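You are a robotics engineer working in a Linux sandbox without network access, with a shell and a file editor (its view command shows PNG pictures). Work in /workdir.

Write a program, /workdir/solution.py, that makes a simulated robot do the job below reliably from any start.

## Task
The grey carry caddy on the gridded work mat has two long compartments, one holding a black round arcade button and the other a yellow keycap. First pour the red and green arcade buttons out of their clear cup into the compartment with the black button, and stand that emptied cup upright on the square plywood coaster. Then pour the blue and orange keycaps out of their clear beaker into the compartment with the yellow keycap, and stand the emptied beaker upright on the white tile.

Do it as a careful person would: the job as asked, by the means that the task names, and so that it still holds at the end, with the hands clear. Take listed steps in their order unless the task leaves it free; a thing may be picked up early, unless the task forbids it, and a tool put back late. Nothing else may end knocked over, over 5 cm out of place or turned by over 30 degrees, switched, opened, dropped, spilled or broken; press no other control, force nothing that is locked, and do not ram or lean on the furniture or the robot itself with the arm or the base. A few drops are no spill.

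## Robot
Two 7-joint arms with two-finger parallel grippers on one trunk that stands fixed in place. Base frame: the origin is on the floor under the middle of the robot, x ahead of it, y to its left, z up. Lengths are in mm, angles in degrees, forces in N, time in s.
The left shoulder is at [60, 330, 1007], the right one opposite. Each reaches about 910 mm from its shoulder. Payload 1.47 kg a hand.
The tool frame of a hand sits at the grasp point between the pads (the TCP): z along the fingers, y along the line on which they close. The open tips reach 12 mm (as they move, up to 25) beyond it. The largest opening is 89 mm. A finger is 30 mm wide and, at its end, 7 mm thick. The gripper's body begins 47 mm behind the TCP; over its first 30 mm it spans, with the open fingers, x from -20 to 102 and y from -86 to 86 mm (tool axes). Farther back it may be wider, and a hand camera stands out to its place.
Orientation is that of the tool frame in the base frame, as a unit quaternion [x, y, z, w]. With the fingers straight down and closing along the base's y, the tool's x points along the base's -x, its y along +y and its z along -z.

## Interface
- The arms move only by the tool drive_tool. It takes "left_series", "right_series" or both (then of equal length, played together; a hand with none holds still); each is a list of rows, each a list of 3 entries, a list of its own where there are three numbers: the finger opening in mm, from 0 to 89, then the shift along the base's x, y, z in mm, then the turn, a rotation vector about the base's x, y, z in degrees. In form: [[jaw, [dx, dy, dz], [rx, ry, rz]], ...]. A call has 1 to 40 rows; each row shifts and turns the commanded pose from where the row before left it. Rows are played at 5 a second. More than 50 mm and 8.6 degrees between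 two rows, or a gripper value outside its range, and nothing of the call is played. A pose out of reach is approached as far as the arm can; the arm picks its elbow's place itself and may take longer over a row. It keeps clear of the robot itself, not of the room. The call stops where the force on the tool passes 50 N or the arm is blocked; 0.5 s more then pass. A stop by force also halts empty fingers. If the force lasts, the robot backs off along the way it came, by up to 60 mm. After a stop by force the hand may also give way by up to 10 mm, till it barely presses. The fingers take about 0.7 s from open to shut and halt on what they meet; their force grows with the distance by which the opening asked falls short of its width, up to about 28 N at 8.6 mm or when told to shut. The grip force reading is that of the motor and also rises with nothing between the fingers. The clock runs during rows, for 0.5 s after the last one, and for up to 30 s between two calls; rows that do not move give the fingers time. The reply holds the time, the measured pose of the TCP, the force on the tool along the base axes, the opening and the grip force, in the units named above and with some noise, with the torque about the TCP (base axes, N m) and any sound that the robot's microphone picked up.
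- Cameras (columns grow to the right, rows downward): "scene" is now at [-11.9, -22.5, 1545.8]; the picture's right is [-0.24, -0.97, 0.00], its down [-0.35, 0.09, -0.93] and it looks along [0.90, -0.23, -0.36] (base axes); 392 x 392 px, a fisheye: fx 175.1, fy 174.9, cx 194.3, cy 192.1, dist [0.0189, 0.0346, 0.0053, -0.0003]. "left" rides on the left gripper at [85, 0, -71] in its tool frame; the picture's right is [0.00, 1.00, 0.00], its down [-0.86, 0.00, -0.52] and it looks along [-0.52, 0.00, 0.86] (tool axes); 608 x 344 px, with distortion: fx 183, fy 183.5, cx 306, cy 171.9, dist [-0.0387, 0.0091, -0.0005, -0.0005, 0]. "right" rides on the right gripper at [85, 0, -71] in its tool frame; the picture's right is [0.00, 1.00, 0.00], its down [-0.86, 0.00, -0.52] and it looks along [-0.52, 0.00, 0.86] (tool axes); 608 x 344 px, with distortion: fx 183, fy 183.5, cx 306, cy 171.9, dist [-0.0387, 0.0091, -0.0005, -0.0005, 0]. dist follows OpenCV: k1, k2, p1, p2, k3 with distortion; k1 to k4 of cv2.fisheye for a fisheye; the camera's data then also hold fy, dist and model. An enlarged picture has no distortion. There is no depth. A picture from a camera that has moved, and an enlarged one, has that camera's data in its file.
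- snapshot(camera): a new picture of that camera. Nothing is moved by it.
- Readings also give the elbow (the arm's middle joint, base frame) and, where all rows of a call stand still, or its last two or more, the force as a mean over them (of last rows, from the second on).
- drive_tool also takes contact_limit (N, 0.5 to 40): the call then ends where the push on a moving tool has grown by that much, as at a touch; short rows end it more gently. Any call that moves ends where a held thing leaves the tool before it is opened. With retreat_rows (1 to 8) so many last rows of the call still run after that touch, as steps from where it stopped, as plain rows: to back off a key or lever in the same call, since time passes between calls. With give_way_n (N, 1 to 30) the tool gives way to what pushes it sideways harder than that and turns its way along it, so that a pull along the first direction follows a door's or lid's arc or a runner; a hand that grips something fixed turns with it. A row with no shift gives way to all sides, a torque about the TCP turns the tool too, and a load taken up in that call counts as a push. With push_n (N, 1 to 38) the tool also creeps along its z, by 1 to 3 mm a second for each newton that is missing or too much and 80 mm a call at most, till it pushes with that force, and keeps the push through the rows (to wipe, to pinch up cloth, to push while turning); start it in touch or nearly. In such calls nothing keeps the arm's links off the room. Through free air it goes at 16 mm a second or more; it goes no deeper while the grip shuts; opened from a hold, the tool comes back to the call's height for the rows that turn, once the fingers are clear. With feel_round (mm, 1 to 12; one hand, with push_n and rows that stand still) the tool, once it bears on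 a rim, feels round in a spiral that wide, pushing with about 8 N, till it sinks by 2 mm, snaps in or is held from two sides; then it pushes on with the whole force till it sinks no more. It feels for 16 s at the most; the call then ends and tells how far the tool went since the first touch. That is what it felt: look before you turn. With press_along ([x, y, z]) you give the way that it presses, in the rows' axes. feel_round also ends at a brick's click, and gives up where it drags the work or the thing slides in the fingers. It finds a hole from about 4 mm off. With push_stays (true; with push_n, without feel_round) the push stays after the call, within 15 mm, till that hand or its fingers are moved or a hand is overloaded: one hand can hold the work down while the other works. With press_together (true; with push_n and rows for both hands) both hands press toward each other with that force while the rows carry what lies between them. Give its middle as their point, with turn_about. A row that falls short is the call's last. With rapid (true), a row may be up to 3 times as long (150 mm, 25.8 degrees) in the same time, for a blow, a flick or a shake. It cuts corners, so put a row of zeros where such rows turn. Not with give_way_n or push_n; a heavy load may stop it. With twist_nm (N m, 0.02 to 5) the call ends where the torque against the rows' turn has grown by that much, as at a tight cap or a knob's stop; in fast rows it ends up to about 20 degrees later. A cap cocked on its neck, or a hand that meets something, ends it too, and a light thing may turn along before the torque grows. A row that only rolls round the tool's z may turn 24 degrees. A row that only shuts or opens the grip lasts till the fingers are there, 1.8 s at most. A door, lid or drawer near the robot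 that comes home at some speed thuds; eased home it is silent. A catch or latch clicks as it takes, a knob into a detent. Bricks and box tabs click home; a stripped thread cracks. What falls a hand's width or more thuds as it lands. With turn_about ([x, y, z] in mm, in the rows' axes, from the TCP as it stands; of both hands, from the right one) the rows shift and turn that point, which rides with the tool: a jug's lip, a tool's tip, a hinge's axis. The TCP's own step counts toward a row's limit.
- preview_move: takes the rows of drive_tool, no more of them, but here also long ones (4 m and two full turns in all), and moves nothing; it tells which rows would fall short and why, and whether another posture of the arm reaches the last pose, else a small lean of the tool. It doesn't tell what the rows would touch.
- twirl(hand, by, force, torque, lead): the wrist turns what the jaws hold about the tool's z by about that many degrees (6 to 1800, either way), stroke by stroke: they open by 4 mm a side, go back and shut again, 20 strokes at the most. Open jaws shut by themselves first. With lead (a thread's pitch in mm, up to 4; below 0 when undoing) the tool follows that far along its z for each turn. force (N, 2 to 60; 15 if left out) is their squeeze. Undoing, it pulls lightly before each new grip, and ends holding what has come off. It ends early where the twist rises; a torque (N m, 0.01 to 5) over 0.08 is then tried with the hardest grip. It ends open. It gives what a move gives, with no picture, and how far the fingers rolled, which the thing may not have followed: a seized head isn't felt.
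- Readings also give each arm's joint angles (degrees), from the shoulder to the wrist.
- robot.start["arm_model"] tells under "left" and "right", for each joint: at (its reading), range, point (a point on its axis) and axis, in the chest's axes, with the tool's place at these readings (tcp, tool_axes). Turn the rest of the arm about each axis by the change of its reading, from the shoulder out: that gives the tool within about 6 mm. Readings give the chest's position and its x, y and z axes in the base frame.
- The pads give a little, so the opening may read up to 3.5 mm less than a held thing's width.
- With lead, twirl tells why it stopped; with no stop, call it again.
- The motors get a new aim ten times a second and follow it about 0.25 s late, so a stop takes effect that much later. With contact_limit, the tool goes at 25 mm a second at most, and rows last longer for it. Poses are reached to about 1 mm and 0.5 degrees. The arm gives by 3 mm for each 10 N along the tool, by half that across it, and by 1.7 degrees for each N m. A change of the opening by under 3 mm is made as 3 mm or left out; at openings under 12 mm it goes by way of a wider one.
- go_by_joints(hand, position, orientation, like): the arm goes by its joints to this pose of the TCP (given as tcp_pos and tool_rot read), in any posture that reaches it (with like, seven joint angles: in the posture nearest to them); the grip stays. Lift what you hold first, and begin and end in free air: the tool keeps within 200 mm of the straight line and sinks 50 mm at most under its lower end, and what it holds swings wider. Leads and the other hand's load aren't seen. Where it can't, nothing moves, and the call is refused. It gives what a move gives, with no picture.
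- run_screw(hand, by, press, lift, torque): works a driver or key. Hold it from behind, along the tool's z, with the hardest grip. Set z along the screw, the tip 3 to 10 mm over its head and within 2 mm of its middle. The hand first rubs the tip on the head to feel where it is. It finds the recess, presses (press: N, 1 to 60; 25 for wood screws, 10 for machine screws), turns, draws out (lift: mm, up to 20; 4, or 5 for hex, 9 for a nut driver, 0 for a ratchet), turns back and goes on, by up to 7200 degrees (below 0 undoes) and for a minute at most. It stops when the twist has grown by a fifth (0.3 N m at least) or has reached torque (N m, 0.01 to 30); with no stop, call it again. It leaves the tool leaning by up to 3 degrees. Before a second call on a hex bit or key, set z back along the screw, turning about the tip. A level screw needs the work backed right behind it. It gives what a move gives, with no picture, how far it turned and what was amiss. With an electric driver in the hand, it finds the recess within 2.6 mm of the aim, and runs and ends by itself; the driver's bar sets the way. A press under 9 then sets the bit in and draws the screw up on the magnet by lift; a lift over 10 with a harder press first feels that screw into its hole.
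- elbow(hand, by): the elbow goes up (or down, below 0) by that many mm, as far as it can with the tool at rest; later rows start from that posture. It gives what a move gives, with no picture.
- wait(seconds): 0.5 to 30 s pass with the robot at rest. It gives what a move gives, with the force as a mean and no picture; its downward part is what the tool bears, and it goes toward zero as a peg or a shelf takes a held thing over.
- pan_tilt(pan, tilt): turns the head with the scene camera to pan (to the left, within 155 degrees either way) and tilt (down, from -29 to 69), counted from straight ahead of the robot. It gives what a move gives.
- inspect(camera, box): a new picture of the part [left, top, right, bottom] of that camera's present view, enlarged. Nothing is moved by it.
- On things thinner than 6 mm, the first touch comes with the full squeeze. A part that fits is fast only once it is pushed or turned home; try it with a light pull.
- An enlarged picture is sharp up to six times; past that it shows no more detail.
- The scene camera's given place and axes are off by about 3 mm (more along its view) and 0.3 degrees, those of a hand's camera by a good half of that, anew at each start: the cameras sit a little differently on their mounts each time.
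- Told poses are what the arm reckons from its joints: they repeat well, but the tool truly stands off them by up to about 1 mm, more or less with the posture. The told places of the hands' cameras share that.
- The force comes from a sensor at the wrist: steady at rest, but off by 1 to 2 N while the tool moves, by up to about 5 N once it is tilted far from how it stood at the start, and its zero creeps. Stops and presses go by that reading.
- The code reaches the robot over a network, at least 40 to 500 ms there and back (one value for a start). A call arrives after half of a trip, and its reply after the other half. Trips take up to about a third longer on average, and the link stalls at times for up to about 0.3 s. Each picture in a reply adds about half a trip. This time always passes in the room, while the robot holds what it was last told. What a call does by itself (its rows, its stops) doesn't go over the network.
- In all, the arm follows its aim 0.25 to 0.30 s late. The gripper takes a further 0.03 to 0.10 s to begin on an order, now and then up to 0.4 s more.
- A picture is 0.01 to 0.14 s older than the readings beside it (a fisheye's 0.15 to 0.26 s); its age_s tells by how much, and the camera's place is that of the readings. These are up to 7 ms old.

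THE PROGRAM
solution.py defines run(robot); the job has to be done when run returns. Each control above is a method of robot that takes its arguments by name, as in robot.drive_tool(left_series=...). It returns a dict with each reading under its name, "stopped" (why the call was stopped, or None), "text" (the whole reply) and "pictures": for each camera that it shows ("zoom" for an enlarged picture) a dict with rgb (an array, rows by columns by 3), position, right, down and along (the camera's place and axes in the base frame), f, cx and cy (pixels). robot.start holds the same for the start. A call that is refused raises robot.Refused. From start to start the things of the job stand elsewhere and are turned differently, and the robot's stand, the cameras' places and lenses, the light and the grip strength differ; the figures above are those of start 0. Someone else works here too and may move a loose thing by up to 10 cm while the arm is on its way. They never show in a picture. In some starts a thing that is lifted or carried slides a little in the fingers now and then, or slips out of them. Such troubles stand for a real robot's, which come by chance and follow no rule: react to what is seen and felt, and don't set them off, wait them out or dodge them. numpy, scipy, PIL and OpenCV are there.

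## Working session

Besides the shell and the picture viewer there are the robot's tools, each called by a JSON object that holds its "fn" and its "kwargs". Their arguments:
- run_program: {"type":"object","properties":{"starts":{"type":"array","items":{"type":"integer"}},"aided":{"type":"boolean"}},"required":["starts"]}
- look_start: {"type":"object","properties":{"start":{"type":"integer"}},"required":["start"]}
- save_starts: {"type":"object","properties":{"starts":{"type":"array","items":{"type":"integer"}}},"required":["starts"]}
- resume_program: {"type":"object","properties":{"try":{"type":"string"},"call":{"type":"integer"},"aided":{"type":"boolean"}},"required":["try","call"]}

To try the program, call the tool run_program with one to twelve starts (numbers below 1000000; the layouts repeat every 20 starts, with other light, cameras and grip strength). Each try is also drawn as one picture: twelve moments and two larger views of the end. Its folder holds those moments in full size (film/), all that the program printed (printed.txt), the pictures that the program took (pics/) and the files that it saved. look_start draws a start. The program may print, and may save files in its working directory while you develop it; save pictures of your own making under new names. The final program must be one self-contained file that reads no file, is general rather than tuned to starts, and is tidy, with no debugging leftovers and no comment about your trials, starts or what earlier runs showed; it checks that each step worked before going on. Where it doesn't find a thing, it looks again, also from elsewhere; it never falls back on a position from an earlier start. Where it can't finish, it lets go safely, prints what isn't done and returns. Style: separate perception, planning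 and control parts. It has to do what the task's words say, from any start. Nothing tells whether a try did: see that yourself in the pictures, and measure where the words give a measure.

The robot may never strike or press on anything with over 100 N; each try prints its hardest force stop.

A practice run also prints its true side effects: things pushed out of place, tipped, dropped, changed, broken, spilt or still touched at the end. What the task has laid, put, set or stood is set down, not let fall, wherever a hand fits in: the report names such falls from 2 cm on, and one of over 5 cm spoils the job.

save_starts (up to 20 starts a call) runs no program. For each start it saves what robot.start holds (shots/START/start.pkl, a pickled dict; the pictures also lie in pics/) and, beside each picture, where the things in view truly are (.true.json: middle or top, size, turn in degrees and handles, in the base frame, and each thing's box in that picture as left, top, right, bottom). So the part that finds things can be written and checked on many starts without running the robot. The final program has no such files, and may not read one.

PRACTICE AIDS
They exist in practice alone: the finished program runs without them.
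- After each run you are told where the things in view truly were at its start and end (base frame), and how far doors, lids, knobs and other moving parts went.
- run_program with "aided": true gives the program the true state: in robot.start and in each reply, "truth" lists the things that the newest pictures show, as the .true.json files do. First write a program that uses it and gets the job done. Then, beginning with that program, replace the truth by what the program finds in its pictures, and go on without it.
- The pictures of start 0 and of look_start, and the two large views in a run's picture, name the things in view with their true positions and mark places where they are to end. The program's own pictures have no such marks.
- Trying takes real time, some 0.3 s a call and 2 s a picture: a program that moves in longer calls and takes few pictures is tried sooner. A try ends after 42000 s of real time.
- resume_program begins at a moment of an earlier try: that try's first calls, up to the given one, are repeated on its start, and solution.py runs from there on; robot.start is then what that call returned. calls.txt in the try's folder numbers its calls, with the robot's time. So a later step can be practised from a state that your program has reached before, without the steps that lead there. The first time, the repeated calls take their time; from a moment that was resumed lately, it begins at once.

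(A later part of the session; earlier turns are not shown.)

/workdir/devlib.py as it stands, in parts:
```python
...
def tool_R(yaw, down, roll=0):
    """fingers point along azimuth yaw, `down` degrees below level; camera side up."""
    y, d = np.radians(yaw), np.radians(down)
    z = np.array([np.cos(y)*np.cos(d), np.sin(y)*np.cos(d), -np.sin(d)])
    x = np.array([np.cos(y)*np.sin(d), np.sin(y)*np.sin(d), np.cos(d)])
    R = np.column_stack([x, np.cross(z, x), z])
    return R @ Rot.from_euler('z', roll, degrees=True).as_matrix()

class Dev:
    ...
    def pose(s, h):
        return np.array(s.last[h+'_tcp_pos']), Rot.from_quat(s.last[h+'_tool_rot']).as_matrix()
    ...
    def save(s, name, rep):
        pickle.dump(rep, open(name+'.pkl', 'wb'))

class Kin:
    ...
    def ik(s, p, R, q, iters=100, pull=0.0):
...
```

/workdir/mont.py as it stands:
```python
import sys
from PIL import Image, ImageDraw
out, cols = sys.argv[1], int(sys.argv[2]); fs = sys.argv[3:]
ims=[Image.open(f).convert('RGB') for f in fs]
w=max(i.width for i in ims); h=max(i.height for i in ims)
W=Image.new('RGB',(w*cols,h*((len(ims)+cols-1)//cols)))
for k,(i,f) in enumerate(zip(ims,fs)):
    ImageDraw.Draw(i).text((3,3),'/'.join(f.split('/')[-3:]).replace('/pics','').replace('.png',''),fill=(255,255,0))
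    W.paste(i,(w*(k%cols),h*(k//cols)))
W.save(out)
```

```bash
cd /workdir; cat > /tmp/m.py <<'EOF'
import json, numpy as np, cv2
from PIL import Image
P='/workdir/runs/003_start12/pics/'
a=Image.open(P+'020_zoom.png').crop((130,20,320,230)).resize((950,1050),Image.BICUBIC)
b=Image.open(P+'025_right.png').crop((230,80,470,240)).resize((960,640),Image.BICUBIC)
W=Image.new('RGB',(1910,1050)); W.paste(a,(0,0)); W.paste(b,(950,0)); W.save('/workdir/view/a.png')
EOF
python3 /tmp/m.py
```

```text
(no output)
```

View /workdir/view/a.png

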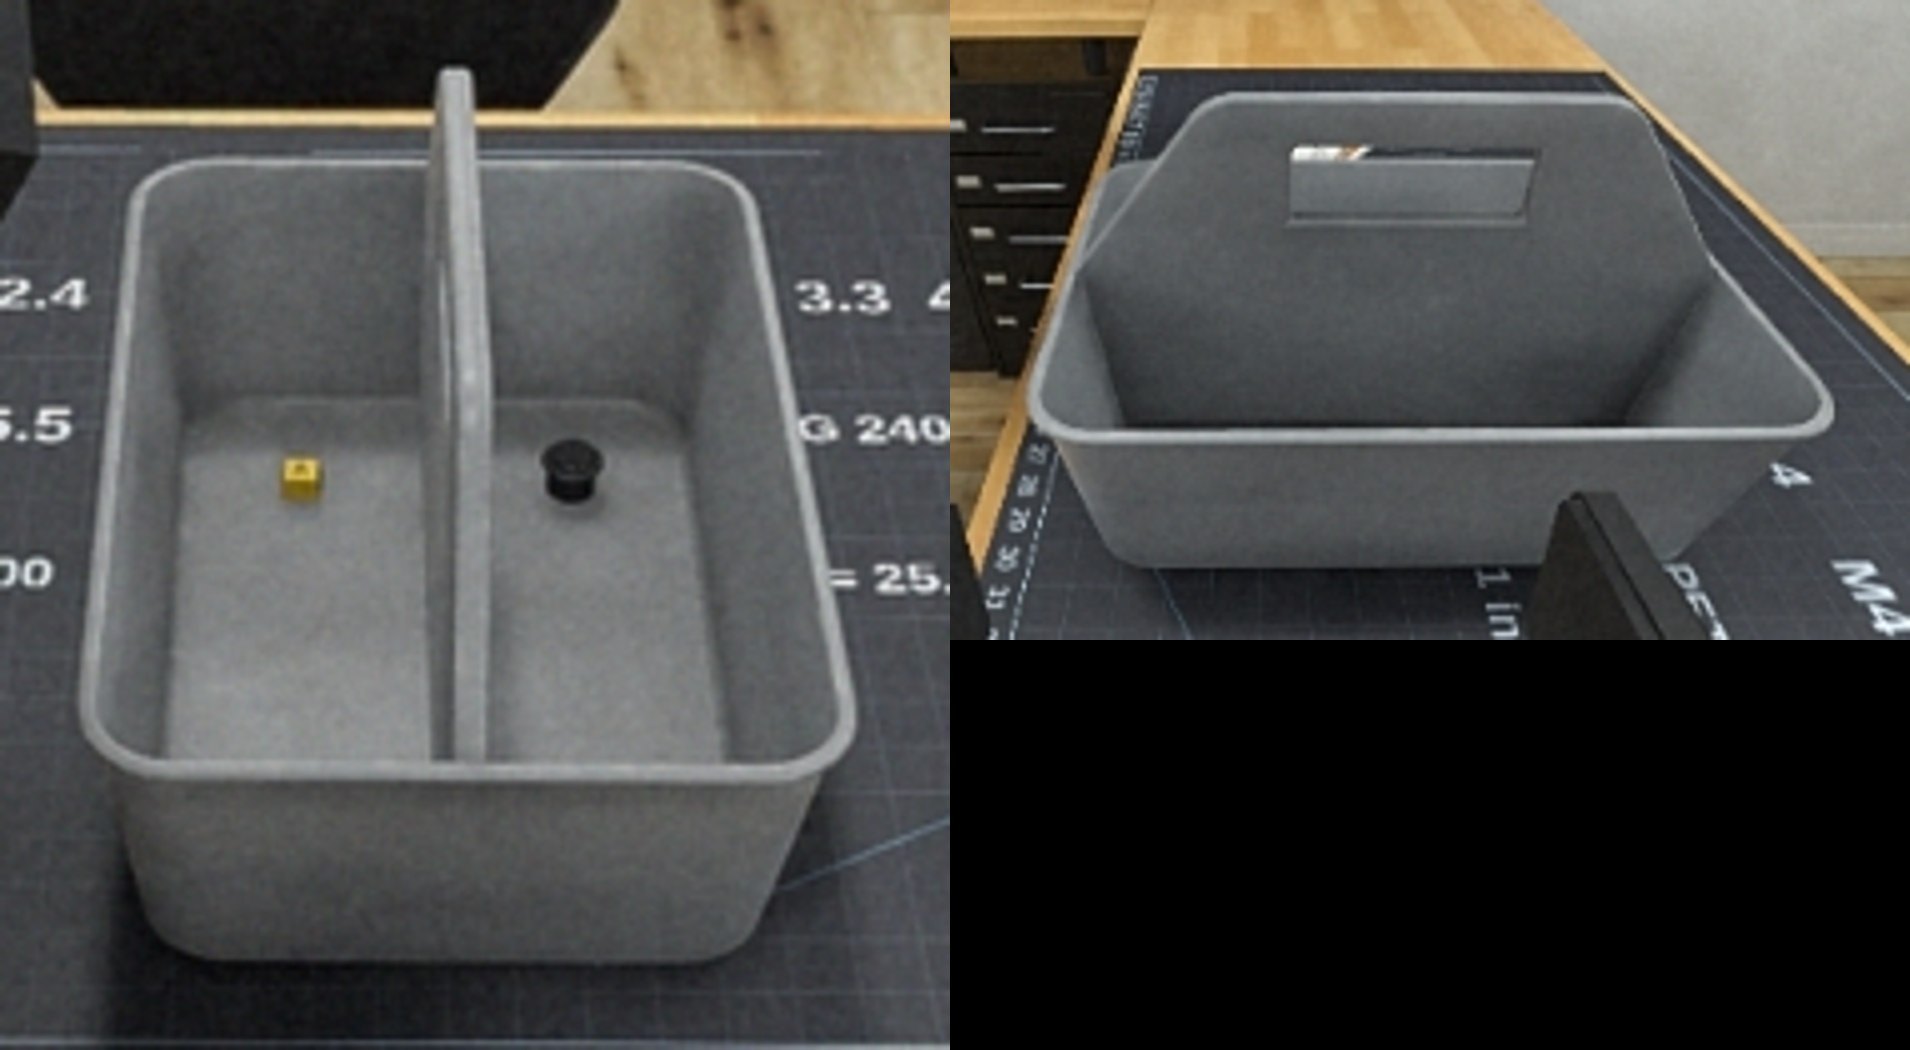

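```bash
cd /workdir; cat >> devlib.py <<'EOF'

import cv2, json
def load(path):
    d = json.load(open(path+'.json')); d['rgb'] = np.array(Image.open(path+'.png').convert('RGB')); return d
def ray(c, uv):
    uv = np.atleast_2d(np.array(uv, float))
    K = np.array([[c['f'],0,c['cx']],[0,c.get('fy',c['f']),c['cy']],[0,0,1]])
    if c.get('model') == 'fisheye': n = cv2.fisheye.undistortPoints(uv[None], K, np.array(c['dist']))[0]
    elif 'dist' in c: n = cv2.undistortPoints(uv[None], K, np.array(c['dist'])).reshape(-1,2)
    else: n = (uv-[c['cx'],c['cy']])/c['f']
    return n[:,:1]*c['right']+n[:,1:]*c['down']+c['along']
def hit(c, uv, axis, val):
    d = ray(c, uv); p = np.array(c['position'])
    return p + d*((val-p[axis])/d[:,axis:axis+1])
EOF
cat > /tmp/m.py <<'EOF'
import sys; sys.path.insert(0,'/workdir')
from devlib import *
np.set_printoptions(precision=1, suppress=True, linewidth=200)
P='/workdir/runs/003_start12/pics/'
a=load(P+'020_zoom'); b=load(P+'025_right')
A=lambda u,v:(130+u/5-.5,20+v/5-.5); B=lambda u,v:(230+(u-950)/4-.5,80+v/4-.5)
for z in (925,930,935,940,945):
    print(z,hit(a,[A(470,160),A(470,772),A(130,230),A(85,690),A(755,230),A(853,700)],2,z)[:,:2].ravel(), hit(b,[B(1400,434),B(1033,400),B(1830,410)],2,z)[:,:2].ravel())
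print(hit(b,[B(1075,275),B(1200,105),B(1230,93),B(1615,95),B(1645,112),B(1715,265),B(1290,148),B(1535,150),B(1290,222),B(1525,222)],1,-55))
print(hit(a,[A(440,960),A(150,920),A(770,915)],2,813), hit(b,[B(1400,568)],2,813))
print(hit(a,[A(440,70),A(470,70),A(455,400),A(490,400)],2,1020))
EOF
python3 /tmp/m.py
```

```text
925 [ 888.6  -62.8  528.   -48.4  836.5   79.7  566.1   80.5  836.9 -178.4  561.7 -178.9] [ 681.6 -171.5  522.4 -149.8  875.8 -158.9]
930 [ 880.8  -62.2  523.3  -48.   829.1   79.   561.    79.8  829.5 -176.9  556.6 -177.4] [ 680.2 -176.3  524.6 -155.1  870.1 -164. ]
935 [ 872.9  -61.7  518.5  -47.5  821.7   78.3  556.    79.1  822.  -175.3  551.6 -175.8] [ 678.8 -181.1  526.8 -160.4  864.3 -169.1]
940 [ 865.   -61.1  513.8  -47.1  814.3   77.7  550.9   78.4  814.6 -173.8  546.6 -174.3] [ 677.4 -185.9  529.  -165.7  858.6 -174.2]
945 [ 857.2  -60.6  509.   -46.7  806.9   77.   545.8   77.7  807.2 -172.2  541.5 -172.7] [ 676.1 -190.7  531.2 -170.9  852.8 -179.2]
[[ 524.3  -55.   927.4]
 [ 596.2  -55.  1019.5]
 [ 610.   -55.  1025. ]
 [ 785.9  -55.  1024.7]
 [ 802.6  -55.  1016.9]
 [ 870.5  -55.   933.1]
 [ 637.9  -55.   998.7]
 [ 755.4  -55.   997.9]
 [ 639.   -55.   959. ]
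 [ 759.8  -55.   959. ]]
[[ 539.7  -43.   813. ]
 [ 558.6   63.9  813. ]
 [ 561.4 -166.2  813. ]] [[ 697.7 -162.4  813. ]]
[[ 799.7  -43.7 1020. ]
 [ 799.7  -54.9 1020. ]
 [ 601.6  -42.2 1020. ]
 [ 601.6  -53.4 1020. ]]
```

```bash
cd /workdir; cat >> devlib.py <<'EOF'

from scipy.spatial.transform import Slerp
def path_rows(p0, R0, poses, jaw, step=30, astep=6):
    rows = []
    for p, R in poses:
        rv = Rot.from_matrix(R @ R0.T).as_rotvec(degrees=True)
        n = int(max(1, np.ceil(np.linalg.norm(p-p0)/step), np.ceil(np.linalg.norm(rv)/astep)))
        rows += [[jaw, ((p-p0)/n).tolist(), (rv/n).tolist()]]*n
        p0, R0 = p, R
    return rows
def follow(d, h, poses, jaw, step=30, astep=6, tag='', **kw):
    rows = path_rows(*d.pose(h), poses, jaw, step, astep)
    for i in range(0, len(rows), 40):
        d.last = d.r.drive_tool(**{h+'_series': rows[i:i+40]}, **kw)
        if d.last['stopped']: break
    p, R = poses[-1]; p1, R1 = d.pose(h); r = d.last
    extra = [l for l in r['text'].split('\n') if not l.startswith(('left_','right_','chest','head','time_s'))]
    print(tag, h, np.round(p), 'err', np.round(p1-p, 1), round(np.degrees(Rot.from_matrix(R1@R.T).magnitude()), 1), r['stopped'], r[h+'_joint angles'], 'open', r[h+'_opening'], r[h+'_finger_force'], 'F', r[h+'_wrist_force'], 't', r['time_s'], extra)
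    return r
def held_R(T, chi, sg, alpha=45):
    T, chi, al = np.radians([T, chi, alpha])
    a = np.array([-np.sin(T), 0, np.cos(T)]); up = np.array([np.cos(T), 0, np.sin(T)]); s = np.array([0, -sg, 0])
    n = np.cos(chi)*up+np.sin(chi)*s
    b = np.sin(al)*a+np.cos(al)*n; x = -np.cos(al)*a+np.sin(al)*n
    return np.column_stack([x, np.cross(-b, x), -b]), a, up
EOF
cat > solution.py <<'EOF'
import sys; sys.path.insert(0,'/workdir')
from devlib import *
def truth(r, name):
    return [t for t in r['truth'] if t['name']==name]
def run(robot):
    d = Dev(robot); st = robot.start
    cs = sorted([t['top'] for t in truth(st,'caddy')], key=lambda t:t[1]); cc = np.mean(cs,0)
    for h, name, pad, H, rad in (('right','empty measuring cup','plywood coaster',85,37),('left','lab beaker','transfer tile',95,35.5)):
        sg = 1 if h=='right' else -1
        o = 'left' if h=='right' else 'right'
        K = Kin(st,h)
        c = np.array(truth(st,name)[0]['centre']); c[2] = 813+H-25
        az = np.degrees(np.arctan2(sg*(c[1]+sg*330), c[0]-60))+28
        R = tool_R(sg*az,45,180)
        p = c-6*R[:,2]
        ready = p-110*R[:,2]+[0,0,180]
        q,ok = K.ik(ready,R,np.radians([-20,10,20,120,60,30,75]),pull=0.1)
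        print(np.degrees(q).round(),ok)
        d.last = robot.go_by_joints(hand=h, position=ready.tolist(), orientation=Rot.from_matrix(R).as_quat().tolist(), like=np.degrees(q).tolist())
        print(d.last['text'])
        r = robot.snapshot(camera=h); print(truth(r,name))
        r = robot.snapshot(camera=o)
        follow(d,h,[(p-110*R[:,2],R)],89,tag='pre')
        r = robot.snapshot(camera=h); print(truth(r,name))
        r = robot.inspect(camera=h, box=[206,60,406,230])
        c2 = np.array(truth(r,name)[0]['centre']); p[:2] += c2[:2]-c[:2]
        follow(d,h,[(p-110*R[:,2],R),(p,R)],89,20,tag='in')
        r = robot.snapshot(camera=h); print(truth(r,name))
        r = robot.snapshot(camera=o)
        follow(d,h,[(p,R)],50,tag='grip')
        follow(d,h,[(p,R)],50,tag='grip')
        r = robot.snapshot(camera=h)
        follow(d,h,[(p+[0,0,40],R)],50,15,tag='lift')
        follow(d,h,[(np.r_[p[:2],1030],R)],50,tag='lift')
        r = robot.snapshot(camera=h); print(truth(r,name))
        lip = np.array([cc[0]-50, cc[1]-sg*72])
        seq=[]
        for T,chi,z in ((0,145,1080),(30,120,1050),(60,90,1020),(80,70,1005),(90,60,1000),(100,50,1000),(110,42,1000),(120,35,1000),(130,35,1005),(140,35,1015)):
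            Rp,a,up = held_R(T,chi,sg)
            G = np.r_[lip-(25*a-rad*up)[:2], z]
            seq.append((G-6*Rp[:,2],Rp))
            follow(d,h,[seq[-1]],50,30,4,tag=f'T{T}')
            if T>=60:
                r = robot.snapshot(camera=h); print([ (t['name'],t['centre'],t['tilt']) for t in r['truth'] if t['name'] in (name,'arcade button','keycap')])
            if T in (60,120): robot.snapshot(camera=o)
        follow(d,h,seq[::-1],50,tag='back')
        t = truth(st,pad)[0]; g = np.array(t['centre']); g[2] = t['foot_top_z'][1]+H-25
        az = np.degrees(np.arctan2(sg*(g[1]+sg*330), g[0]-60))+35
        R = tool_R(sg*az,45,180); p = g-6*R[:,2]
        follow(d,h,[(np.r_[p[:2],1050],R),(p+[0,0,60],R)],50,tag='over')
        r = robot.snapshot(camera=h); print(truth(r,pad))
        follow(d,h,[(p+[0,0,8],R)],50,15,tag='down')
        follow(d,h,[(p-[0,0,6],R)],50,2,tag='touch',contact_limit=3)
        follow(d,h,[d.pose(h)],89,tag='open')
        follow(d,h,[(p-100*R[:,2],R),(p-100*R[:,2]+[0,0,150],R)],89,tag='away')
        r = robot.snapshot(camera=h); print(truth(r,name))
    print(r['truth'])
EOF
```

```text
(no output)
```

{"fn": "run_program", "kwargs": {"starts": [12], "aided": true}}

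```text
start 12: the program ran to its end; ended at 128 s after 86 calls; force stops 0; side effects: none; picture: runs/004_start12/film.png
truly, at the start (base frame, mm): empty measuring cup middle [655.0, -330.0, 856.0], turned -90.0 degrees; caddy top [700.0, -109.0, 817.0], turned 0.0 degrees; arcade button middle [655.0, -317.0, 827.0], turned -90.0 degrees; arcade button middle [655.0, -343.0, 827.0], turned -90.0 degrees; plywood coaster middle [693.0, -452.0, 815.0], turned -33.0 degrees; lab beaker middle [668.0, 210.0, 860.0], turned 0.0 degrees; caddy top [700.0, 8.0, 817.0], turned 0.0 degrees; transfer tile middle [684.0, 343.0, 816.0], turned -34.0 degrees
truly, at the end (base frame, mm): empty measuring cup middle [694.0, -452.0, 861.0], turned -98.0 degrees; caddy top [700.0, -109.0, 817.0], turned 0.0 degrees; plywood coaster middle [693.0, -452.0, 815.0], turned -33.0 degrees; lab beaker middle [684.0, 343.0, 867.0], turned 9.0 degrees; caddy top [700.0, 8.0, 817.0], turned 0.0 degrees; transfer tile middle [684.0, 343.0, 816.0], turned -34.0 degrees; printed gear middle [825.0, -350.0, 821.0], turned -90.0 degrees
truly, parts that move: wide cabinet first drawer slides from 0 (shut) to 317 (open) mm: 0 at the start, 0 to 0 on the way, 0 at the end; end cabinet first drawer slides from 0 (shut) to 383 (open) mm: 0 at the start, 0 to 0 on the way, 0 at the end; middle cabinet first drawer slides from 0 (shut) to 383 (open) mm: 0 at the start, 0 to 0 on the way, 0 at the end; middle cabinet second drawer slides from 0 (shut) to 383 (open) mm: -0 at the start, -0 to -0 on the way, -0 at the end
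0.1 None [-10.7, 13.5, 4.7, 114.6, 62.7, 29.8, 89.4] open 68.9 23.9 F [-0.4, 0.2, -0.5] t 119.5 ["left joints allow a turn about the tool's z of: [270.0, -80.0]"]
[{'name': 'transfer tile', 'centre': [684.0, 343.0, 816.0], 'size': [100.0, 100.0, 7.0], 'yaw': -34.0, 'tilt': 0, 'foot_top_z': [813.0, 820.0]}]
down left [680. 345. 902.] err [ 0.   0.2 -0.5] 0.2 None [-11.5, 18.8, 6.5, 115.1, 70.9, 26.2, 79.6] open 68.9 24.3 F [0.0, 0.4, -1.2] t 121.6 ["left joints allow a turn about the tool's z of: [350.0, -90.0]"]
touch left [680. 345. 888.] err [ 0.4 -0.2  5.9] 0.1 stopped in row 7 (left hand): the force on the tool changed by as much as was asked; the commanded pose now lies on the row's line, as far along as the tool got [-11.8, 19.8, 6.8, 114.9, 72.5, 26.1, 77.9] open 68.9 23.8 F [-0.1, 0.5, 0.9] t 123.8 ["left joints allow a turn about the tool's z of: [350.0, -100.0]", "stopped in row 7 (left hand): the force on the tool changed by as much as was asked; the commanded pose now lies on the row's line, as far along as the tool got"]
open left [681. 345. 894.] err [ 0.   0.  -0.1] 0.0 None [-11.8, 19.8, 6.8, 114.9, 72.5, 26.1, 77.9] open 88.7 0.1 F [-0.2, 0.2, 0.2] t 125.0 ["left joints allow a turn about the tool's z of: [350.0, -100.0]"]
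away left [ 622.  385. 1115.] err [-0.5  0.3 -0.4] 0.2 None [-16.3, -5.0, 0.7, 112.7, 45.1, 49.3, 107.4] open 88.7 0.1 F [-0.2, 0.3, 0.3] t 127.7 ["left joints allow a turn about the tool's z of: [280.0, -60.0]"]
[{'name': 'lab beaker', 'centre': [684.0, 343.0, 867.0], 'size': [75.0, 71.0, 95.0], 'yaw': 9.0, 'tilt': 0, 'foot_top_z': [820.0, 915.0]}]
[{'name': 'empty measuring cup', 'centre': [694.0, -452.0, 861.0], 'size': [76.0, 74.0, 85.0], 'yaw': -98.0, 'tilt': 0, 'foot_top_z': [818.0, 903.0]}, {'name': 'caddy', 'top': [700.0, -109.0, 817.0], 'size': [316.0, 99.0], 'yaw': 0.0}, {'name': 'plywood coaster', 'centre': [693.0, -452.0, 815.0], 'size': [90.0, 90.0, 5.0], 'yaw': -33.0, 'tilt': 0, 'foot_top_z': [813.0, 818.0]}, {'name': 'lab beaker', 'centre': [684.0, 343.0, 867.0], 'size': [75.0, 71.0, 95.0], 'yaw': 9.0, 'tilt': 0, 'foot_top_z': [820.0, 915.0]}, {'name': 'caddy', 'top': [700.0, 8.0, 817.0], 'size': [316.0, 99.0], 'yaw': 0.0}, {'name': 'transfer tile', 'centre': [684.0, 343.0, 816.0], 'size': [100.0, 100.0, 7.0], 'yaw': -34.0, 'tilt': 0, 'foot_top_z': [813.0, 820.0]}, {'name': 'printed gear', 'centre': [825.0, -350.0, 821.0], 'size': [60.0, 60.0, 16.0], 'yaw': -90.0, 'tilt': 0, 'foot_top_z': [813.0, 829.0]}]
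```

```bash
cd /workdir; grep -v -E '^(left_|right_|chest|head|time_s)' runs/004_start12/printed.txt | sed -e "s/joints allow a turn about the tool's z of//" | cut -c1-330 | head -90; ls runs/004_start12/pics | grep png | tr '\n' ' '
```

```text
[-29. -16.  14. 121.  46.  48. 114.] True
[{'name': 'empty measuring cup', 'centre': [655.0, -330.0, 856.0], 'size': [76.0, 74.0, 85.0], 'yaw': -90.0, 'tilt': 0, 'foot_top_z': [813.0, 898.0]}]
pre right [ 583. -369.  955.] err [-0.2  0.8  0.7] 0.1 None [-20.4, -4.0, 11.6, 135.1, 70.4, 27.5, 84.4] open 88.7 0.2 F [-0.2, 0.3, 0.0] t 8.6 ["right : [90.0, -260.0]"]
[{'name': 'empty measuring cup', 'centre': [655.0, -330.0, 856.0], 'size': [76.0, 74.0, 85.0], 'yaw': -90.0, 'tilt': 0, 'foot_top_z': [813.0, 898.0]}]
in right [ 651. -332.  877.] err [0.7 0.4 0.3] 0.2 None [-15.8, 17.0, 15.5, 121.7, 84.2, 16.7, 71.4] open 88.7 0.1 F [-0.4, 0.2, -0.2] t 11.7 ["right : [100.0, -360.0]"]
[{'name': 'empty measuring cup', 'centre': [655.0, -330.0, 856.0], 'size': [76.0, 74.0, 85.0], 'yaw': -90.0, 'tilt': 0, 'foot_top_z': [813.0, 898.0]}]
grip right [ 651. -332.  877.] err [-0.7 -0.1 -0.3] 0.2 None [-15.9, 16.9, 15.5, 121.9, 84.6, 16.8, 71.1] open 74.5 24.1 F [0.0, 0.1, 0.2] t 14.1 ["right : [100.0, -360.0]"]
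grip right [ 651. -332.  877.] err [-0.3 -0.  -0.4] 0.3 None [-15.9, 17.0, 15.6, 121.9, 85.6, 16.5, 70.4] open 74.5 24.2 F [0.0, 0.0, 0.0] t 15.1 ["right : [100.0, -240.0]"]
lift right [ 651. -332.  917.] err [-0.1 -0.2  0.7] 0.2 None [-15.0, 11.7, 13.9, 123.0, 74.8, 18.9, 82.2] open 74.5 24.1 F [-0.3, 0.0, -0.7] t 17.0 ["right : [90.0, -260.0]"]
lift right [ 651. -332. 1030.] err [ 0.2 -0.4 -0.8] 0.2 None [-14.1, 0.9, 10.0, 120.4, 52.0, 28.4, 107.5] open 74.5 24.4 F [-0.4, 0.1, -0.8] t 18.5 ["right : [60.0, -280.0]"]
[{'name': 'empty measuring cup', 'centre': [655.0, -330.0, 1009.0], 'size': [76.0, 74.0, 85.0], 'yaw': -90.0, 'tilt': 0, 'foot_top_z': [965.0, 1052.0]}]
T0 right [ 684. -125. 1084.] err [0.2 0.6 0.7] 0.5 None [0.3, 8.2, 17.2, 106.8, 26.6, 24.1, 141.4] open 74.5 23.7 F [-0.1, 0.0, -0.6] t 21.4 ["right : [30.0, -360.0]"]
T30 right [ 691. -126. 1053.] err [ 0.2 -0.9 -0. ] 0.2 None [-21.9, 13.4, 41.0, 109.8, 87.4, 17.5, 44.5] open 74.5 24.1 F [-0.4, -0.1, -0.8] t 24.1 ["right : [130.0, -220.0]"]
T60 right [ 686. -127. 1022.] err [-0.2  0.1 -0.3] 0.1 None [-24.6, 16.7, 39.8, 111.4, 97.6, 27.8, -11.2] open 74.0 23.9 F [-0.7, 0.1, -0.5] t 27.1 ["right : [180.0, -160.0]"]
[('empty measuring cup', [705.0, -121.0, 1012.0], 60), ('arcade button', [720.0, -119.0, 984.0], 65), ('arcade button', [725.0, -137.0, 993.0], 67), ('arcade button', [800.0, -109.0, 827.0], 0)]
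T80 right [ 677. -126. 1007.] err [ 0.6 -0.6  0.4] 0.3 None [-22.2, 15.5, 38.4, 113.8, 107.5, 25.1, -47.6] open 74.0 24.2 F [-0.8, -0.1, -0.6] t 30.3 ["right : [320.0, -130.0]"]
[('empty measuring cup', [698.0, -122.0, 1004.0], 81), ('arcade button', [723.0, -114.0, 984.0], 86), ('arcade button', [723.0, -135.0, 987.0], 90), ('arcade button', [800.0, -109.0, 827.0], 0)]
T90 right [ 671. -126. 1002.] err [ 0.  -0.4 -0.7] 0.4 None [-19.3, 14.0, 36.8, 115.1, 117.9, 21.8, -69.4] open 74.0 24.0 F [-0.5, 0.0, -0.5] t 32.3 ["right : [330.0, -110.0]"]
[('empty measuring cup', [692.0, -121.0, 1000.0], 91), ('arcade button', [720.0, -117.0, 984.0], 96), ('arcade button', [719.0, -136.0, 991.0], 99), ('arcade button', [800.0, -109.0, 827.0], 0)]
T100 right [ 664. -126. 1002.] err [-0.   0.1 -0. ] 0.4 None [-14.5, 11.6, 32.7, 116.7, 136.8, 20.7, -97.4] open 74.0 24.0 F [-0.8, 0.1, -0.4] t 35.1 ["right : [340.0, -80.0]", 'heard: thud']
[('empty measuring cup', [685.0, -121.0, 1004.0], 101), ('arcade button', [620.0, -118.0, 827.0], 90), ('arcade button', [596.0, -75.0, 827.0], 90), ('arcade button', [800.0, -109.0, 827.0], 0)]
T110 right [ 656. -125. 1002.] err [0.2 0.4 0.3] 0.4 None [-9.8, 9.4, 27.7, 120.4, 155.4, 25.1, -124.6] open 74.0 23.5 F [-0.5, 0.1, -0.5] t 37.9 ["right : [340.0, -50.0]"]
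[('empty measuring cup', [678.0, -121.0, 1007.0], 111), ('arcade button', [620.0, -118.0, 827.0], 90), ('arcade button', [596.0, -75.0, 827.0], 90), ('arcade button', [800.0, -109.0, 827.0], 0)]
T120 right [ 648. -125. 1001.] err [0.1 0.3 0.3] 0.3 None [-7.0, 7.7, 25.1, 126.3, 169.4, 34.9, -145.1] open 74.0 24.1 F [-0.4, 0.2, -0.5] t 39.6 ["right : [340.0, -30.0]"]
[('empty measuring cup', [668.0, -121.0, 1009.0], 121), ('arcade button', [620.0, -118.0, 827.0], 90), ('arcade button', [596.0, -75.0, 827.0], 90), ('arcade button', [800.0, -109.0, 827.0], 0)]
T130 right [ 640. -125. 1005.] err [-0.6 -0.2 -0.8] 0.3 None [-6.5, 8.0, 24.3, 133.1, 172.0, 51.1, -152.1] open 74.0 23.7 F [-0.8, -0.1, -0.7] t 41.8 ["right : [360.0, -20.0]"]
[('empty measuring cup', [658.0, -122.0, 1016.0], 131), ('arcade button', [620.0, -118.0, 827.0], 90), ('arcade button', [596.0, -75.0, 827.0], 90)]
T140 right [ 632. -125. 1014.] err [-0.2  0.6  1.1] 0.4 None [-6.3, 9.6, 23.6, 137.0, 171.0, 65.1, -156.7] open 74.0 23.8 F [-0.9, 0.1, -0.8] t 43.6 ["right : [360.0, -20.0]"]
[('empty measuring cup', [649.0, -121.0, 1029.0], 141), ('arcade button', [620.0, -118.0, 827.0], 90), ('arcade button', [596.0, -75.0, 827.0], 90)]
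back right [ 684. -125. 1084.] err [ 0.7 -0.2 -1.1] 0.3 None [-3.3, 8.7, 20.8, 106.7, 26.0, 24.4, 141.0] open 74.0 23.5 F [-0.6, 0.1, -0.2] t 52.1 ["right : [30.0, -360.0]"]
over right [ 689. -454.  942.] err [ 0.4 -0.2  0.3] 0.1 None [-28.3, 18.4, 14.0, 110.8, 58.9, 27.1, 91.4] open 73.3 24.2 F [-0.3, -0.3, -0.2] t 56.1 ["right : [80.0, -350.0]"]
[{'name': 'plywood coaster', 'centre': [693.0, -452.0, 815.0], 'size': [90.0, 90.0, 5.0], 'yaw': -33.0, 'tilt': 0, 'foot_top_z': [813.0, 818.0]}]
down right [ 689. -454.  890.] err [-0.4  0.1 -0. ] 0.2 None [-29.4, 23.9, 16.2, 111.1, 66.3, 22.9, 81.8] open 73.3 23.8 F [-0.3, 0.2, -0.5] t 58.1 ["right : [90.0, -350.0]"]
touch right [ 689. -454.  876.] err [0.3 0.2 4.9] 0.1 stopped in row 7 (right hand): the force on the tool changed by as much as was asked; the commanded pose now lies on the row's line, as far along as the tool got [-29.6, 25.1, 16.7, 110.9, 68.0, 22.3, 79.6] open 73.3 23.8 F [0.0, 0.2, 0.3] t 60.4 ["right : [100.0, -350.0]", "
open right [ 689. -454.  881.] err [-0.1  0.  -0.1] 0.1 None [-29.7, 25.1, 16.7, 110.9, 68.0, 22.3, 79.6] open 88.7 0.2 F [-0.3, 0.2, -0.2] t 61.6 ["right : [100.0, -350.0]"]
away right [ 625. -483. 1103.] err [-0.7 -0.1 -0.4] 0.1 None [-34.0, -1.0, 9.5, 110.2, 46.1, 47.6, 106.6] open 88.7 0.0 F [-0.3, 0.2, -0.1] t 64.2 ["right : [60.0, -280.0]"]
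[{'name': 'empty measuring cup', 'centre': [694.0, -452.0, 861.0], 'size': [76.0, 74.0, 85.0], 'yaw': -98.0, 'tilt': 0, 'foot_top_z': [818.0, 903.0]}]
[-22. -12.  19. 115.  45.  48. 116.] True
[{'name': 'lab beaker', 'centre': [668.0, 210.0, 860.0], 'size': [75.0, 71.0, 95.0], 'yaw': 0.0, 'tilt': 0, 'foot_top_z': [813.0, 908.0]}]
pre left [604. 262. 965.] err [-0.2 -0.   0.5] 0.3 None [-15.2, -0.7, 18.1, 130.3, 66.4, 27.0, 88.7] open 88.7 0.2 F [-0.3, -0.2, 0.3] t 73.3 ["left : [260.0, -80.0]"]
[{'name': 'lab beaker', 'centre': [668.0, 210.0, 860.0], 'size': [75.0, 71.0, 95.0], 'yaw': 0.0, 'tilt': 0, 'foot_top_z': [813.0, 908.0]}]
in left [665. 213. 887.] err [ 0.5 -0.5 -0.7] 0.3 None [-12.6, 20.6, 24.6, 117.7, 73.6, 14.0, 80.2] open 88.7 0.0 F [-0.4, -0.1, 0.3] t 76.5 ["left : [360.0, -90.0]"]
[{'name': 'lab beaker', 'centre': [668.0, 210.0, 860.0], 'size': [75.0, 71.0, 95.0], 'yaw': 0.0, 'tilt': 0, 'foot_top_z': [813.0, 908.0]}]
grip left [665. 213. 887.] err [ 0.5  0.8 -0. ] 0.2 None [-12.6, 20.5, 24.5, 117.8, 73.5, 14.1, 80.3] open 69.2 24.3 F [0.0, 0.3, 0.3] t 78.8 ["left : [360.0, -90.0]"]
grip left [665. 213. 887.] err [-0.6 -0.2 -0.3] 0.3 None [-12.8, 20.5, 25.1, 117.9, 75.0, 13.5, 78.6] open 69.2 23.7 F [-0.1, 0.5, 0.1] t 79.8 ["left : [360.0, -100.0]"]
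lift left [665. 213. 927.] err [-0.2 -0.6  0.6] 0.3 None [-11.1, 15.1, 22.1, 118.7, 66.2, 17.0, 89.4] open 69.2 23.1 F [-0.2, 0.1, -0.9] t 81.6 ["left : [360.0, -80.0]"]
lift left [ 665.  213. 1030.] err [ 0.1  0.3 -0.9] 0.6 None [-9.3, 5.5, 16.9, 115.4, 48.8, 28.2, 110.7] open 69.2 23.9 F [-0.6, 0.4, -1.1] t 83.2 ["left : [290.0, -60.0]"]
[{'name': 'lab beaker', 'centre': [668.0, 210.0, 1004.0], 'size': [75.0, 71.0, 95.0], 'yaw': 0.0, 'tilt': 0, 'foot_top_z': [956.0, 1051.0]}]
T0 left [ 682.   24. 1084.] err [ 0.9 -0.3  0.9] 0.4 None [14.2, 14.6, 12.5, 100.0, 9.8, 21.5, 162.3] open 69.2 23.5 F [-0.2, 0.4, -0.9] t 85.9 ["left : [360.0, -20.0]"]
T30 left [ 689.   25. 1053.] err [-1.   0.5  1.1] 0.3 None [-29.6, 31.9, 66.7, 111.3, 30.5, -9.3, 91.2] open 69.2 24.1 F [-0.4, 0.4, -0.6] t 88.7 ["left : [360.0, -130.0]"]
T60 left [ 686.   26. 1022.] err [ 0.3 -0.  -0.9] 0.1 None [-37.0, 48.0, 72.3, 115.4, 1.3, -14.6, 62.0] open 69.2 23.4 F [-0.2, 0.4, -0.6] t 91.7 ["left : [340.0, -250.0]"]
[('lab beaker', [708.0, 21.0, 1007.0], 60)]
T80 left [ 677.   25. 1007.] err [ 1.1  0.5 -0.8] 0.3 None [-33.1, 43.3, 64.4, 118.1, -9.0, -20.3, 48.2] open 69.2 23.4 F [-0.1, 0.7, -0.7] t 94.9 ["left : [360.0, -270.0]"]
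[('lab beaker', [703.0, 22.0, 999.0], 80), ('keycap', [800.0, 8.0, 822.0], 0)]
T90 left [ 671.   25. 1002.] err [-0.2  0.4 -0. ] 0.6 None [-25.2, 35.8, 55.0, 120.8, -7.3, -27.2, 41.7] open 69.2 23.7 F [-0.2, 0.5, -0.6] t 96.8 ["left : [360.0, -270.0]"]
[('lab beaker', [696.0, 22.0, 998.0], 90), ('keycap', [800.0, 8.0, 822.0], 0)]
T100 left [ 664.   25. 1002.] err [-0.1 -0.1  1.1] 0.3 None [-13.2, 30.2, 42.9, 122.9, -3.5, -35.2, 33.6] open 69.2 23.7 F [-0.3, 0.5, -0.7] t 98.8 ["left : [360.0, -270.0]"]
[('lab beaker', [689.0, 22.0, 1003.0], 100), ('keycap', [800.0, 8.0, 822.0], 0)]
T110 left [ 656.   24. 1002.] err [ 0.  -0.2 -1.2] 0.2 None [-2.3, 30.1, 34.9, 124.3, 4.8, -45.9, 20.9] open 69.2 23.7 F [-0.1, 0.5, -0.7] t 101.0 ["left : [350.0, -270.0]", 'heard: thud, thud']
[('lab beaker', [682.0, 22.0, 1005.0], 110), ('keycap', [800.0, 8.0, 822.0], 0)]
T120 left [ 648.   24. 1001.] err [-0.5  0.6  0.2] 0.4 None [5.7, 32.7, 30.0, 124.2, 11.1, -57.2, 9.8] open 69.2 23.9 F [-0.2, 0.2, -0.5] t 103.0 ["left : [340.0, -270.0]"]
[('lab beaker', [673.0, 23.0, 1009.0], 120), ('keycap', [800.0, 8.0, 822.0], 0)]
T130 left [ 641.   24. 1005.] err [-0.  -0.7  0.2] 0.4 None [8.6, 39.2, 27.5, 121.9, 6.6, -70.8, 6.6] open 69.2 23.8 F [0.3, 0.2, -0.4] t 105.2 ["left : [320.0, -270.0]"]
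[('lab beaker', [663.0, 22.0, 1018.0], 130)]
T140 left [ 633.   24. 1014.] err [0.  0.5 0.2] 0.2 None [10.5, 44.0, 24.9, 119.0, 1.7, -80.9, 4.0] open 69.2 23.7 F [-0.1, 0.1, -0.6] t 106.9 ["left : [310.0, -260.0]"]
[('lab beaker', [653.0, 23.0, 1030.0], 140)]
back left [ 682.   24. 1084.] err [-0.1 -0.8 -0.2] 0.3 None [17.9, 14.4, 8.5, 100.2, 12.3, 21.4, 161.0] open 69.2 24.3 F [-0.1, -0.3, -0.9] t 115.7 ["left : [360.0, -20.0]"]
over left [680. 345. 954.] err [ 0.2 -0.1  0.4] 0.1 None [-10.7, 13.5, 4.7, 114.6, 62.7, 29.8, 89.4] open 68.9 23.9 F [-0.4, 0.2, -0.5] t 119.5 ["left : [270.0, -80.0]"]
[{'name': 'transfer tile', 'centre': [684.0, 343.0, 816.0], 'size': [100.0, 100.0, 7.0], 'yaw': -34.0, 'tilt': 0, 'foot_top_z': [813.0, 820.0]}]
down left [680. 345. 902.] err [ 0.   0.2 -0.5] 0.2 None [-11.5, 18.8, 6.5, 115.1, 70.9, 26.2, 79.6] open 68.9 24.3 F [0.0, 0.4, -1.2] t 121.6 ["left : [350.0, -90.0]"]
touch left [680. 345. 888.] err [ 0.4 -0.2  5.9] 0.1 stopped in row 7 (left hand): the force on the tool changed by as much as was asked; the commanded pose now lies on the row's line, as far along as the tool got [-11.8, 19.8, 6.8, 114.9, 72.5, 26.1, 77.9] open 68.9 23.8 F [-0.1, 0.5, 0.9] t 123.8 ["left : [350.0, -100.0]", "st
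open left [681. 345. 894.] err [ 0.   0.  -0.1] 0.0 None [-11.8, 19.8, 6.8, 114.9, 72.5, 26.1, 77.9] open 88.7 0.1 F [-0.2, 0.2, 0.2] t 125.0 ["left : [350.0, -100.0]"]
away left [ 622.  385. 1115.] err [-0.5  0.3 -0.4] 0.2 None [-16.3, -5.0, 0.7, 112.7, 45.1, 49.3, 107.4] open 88.7 0.1 F [-0.2, 0.3, 0.3] t 127.7 ["left : [280.0, -60.0]"]
[{'name': 'lab beaker', 'centre': [684.0, 343.0, 867.0], 'size': [75.0, 71.0, 95.0], 'yaw': 9.0, 'tilt': 0, 'foot_top_z': [820.0, 915.0]}]
[{'name': 'empty measuring cup', 'centre': [694.0, -452.0, 861.0], 'size': [76.0, 74.0, 85.0], 'yaw': -98.0, 'tilt': 0, 'foot_top_z': [818.0, 903.0]}, {'name': 'caddy', 'top': [700.0, -109.0, 817.0], 'size': [316.0, 99.0], 'yaw': 0.0}, {'name': 'plywood coaster', 'centre': [693.0, -452.0, 815.0], 'size': [90.0, 90.0, 5.0], 'yaw'
000_left.png 000_right.png 000_scene.png 003_right.png 004_left.png 006_right.png 007_zoom.png 010_right.png 011_left.png 014_right.png 018_right.png 023_right.png 024_left.png 027_right.png 029_right.png 031_right.png 034_right.png 036_right.png 037_left.png 040_right.png 042_right.png 046_right.png 053_right.png 056_left.png 057_right.png 059_left.png 060_zoom.png 063_left.png 064_right.png 067_left.png 071_left.png 076_left.png 077_right.png 080_left.png 082_left.png 084_left.png 087_left.png 089_left.png 090_right.png 092_left.png 095_left.png 099_left.png 105_left.png 
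```

View /workdir/runs/004_start12/film.png

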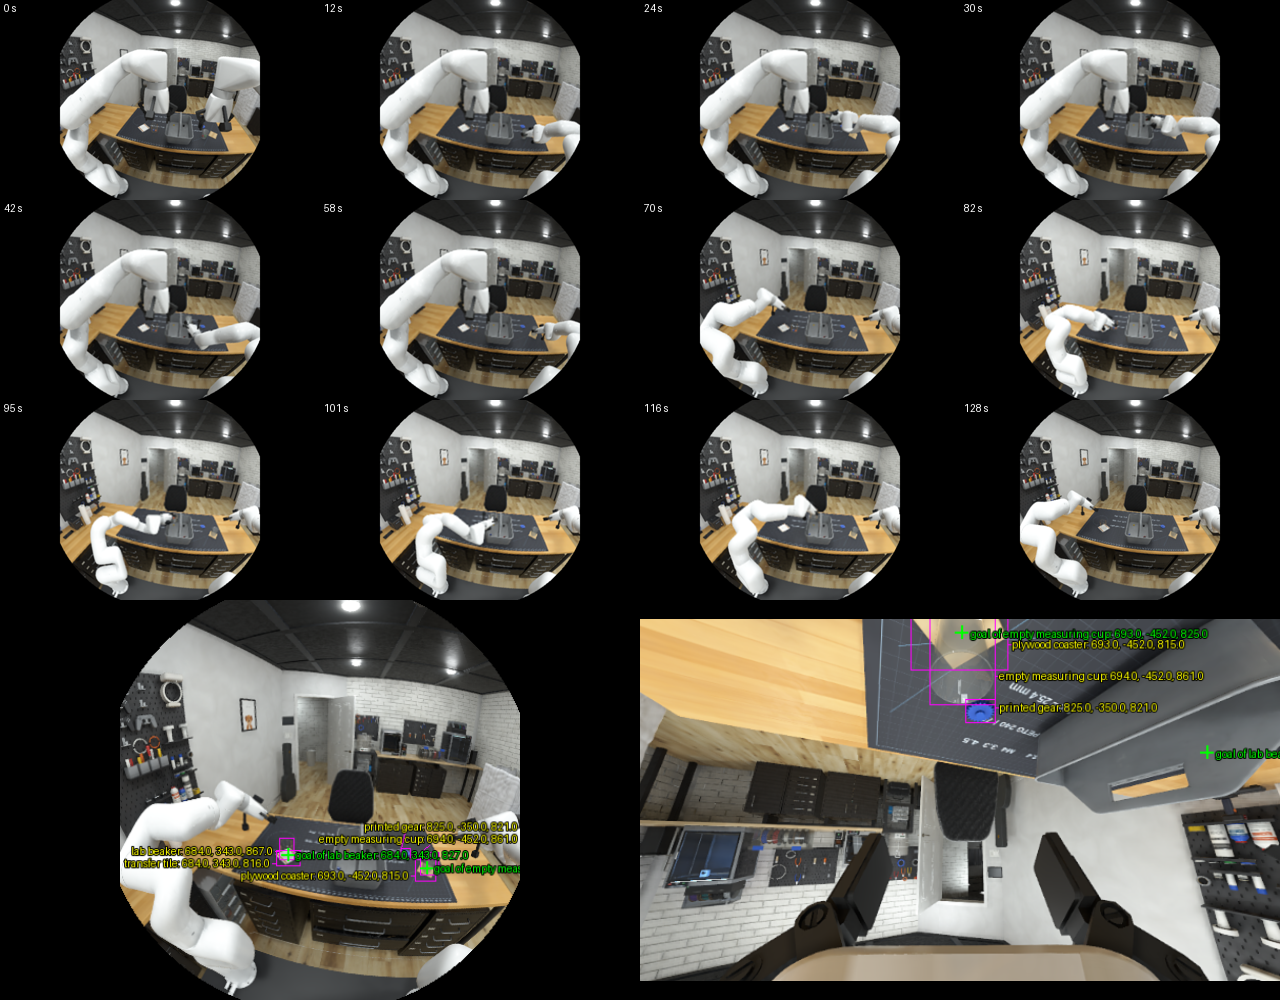

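```bash
cd /workdir; P=runs/004_start12/pics; python3 mont.py view/a.png 3 $P/006_right.png $P/007_zoom.png $P/010_right.png $P/018_right.png $P/023_right.png $P/029_right.png $P/036_right.png $P/046_right.png $P/037_left.png $P/059_left.png $P/060_zoom.png $P/063_left.png $P/071_left.png $P/082_left.png $P/099_left.png
```

```text
(no output)
```

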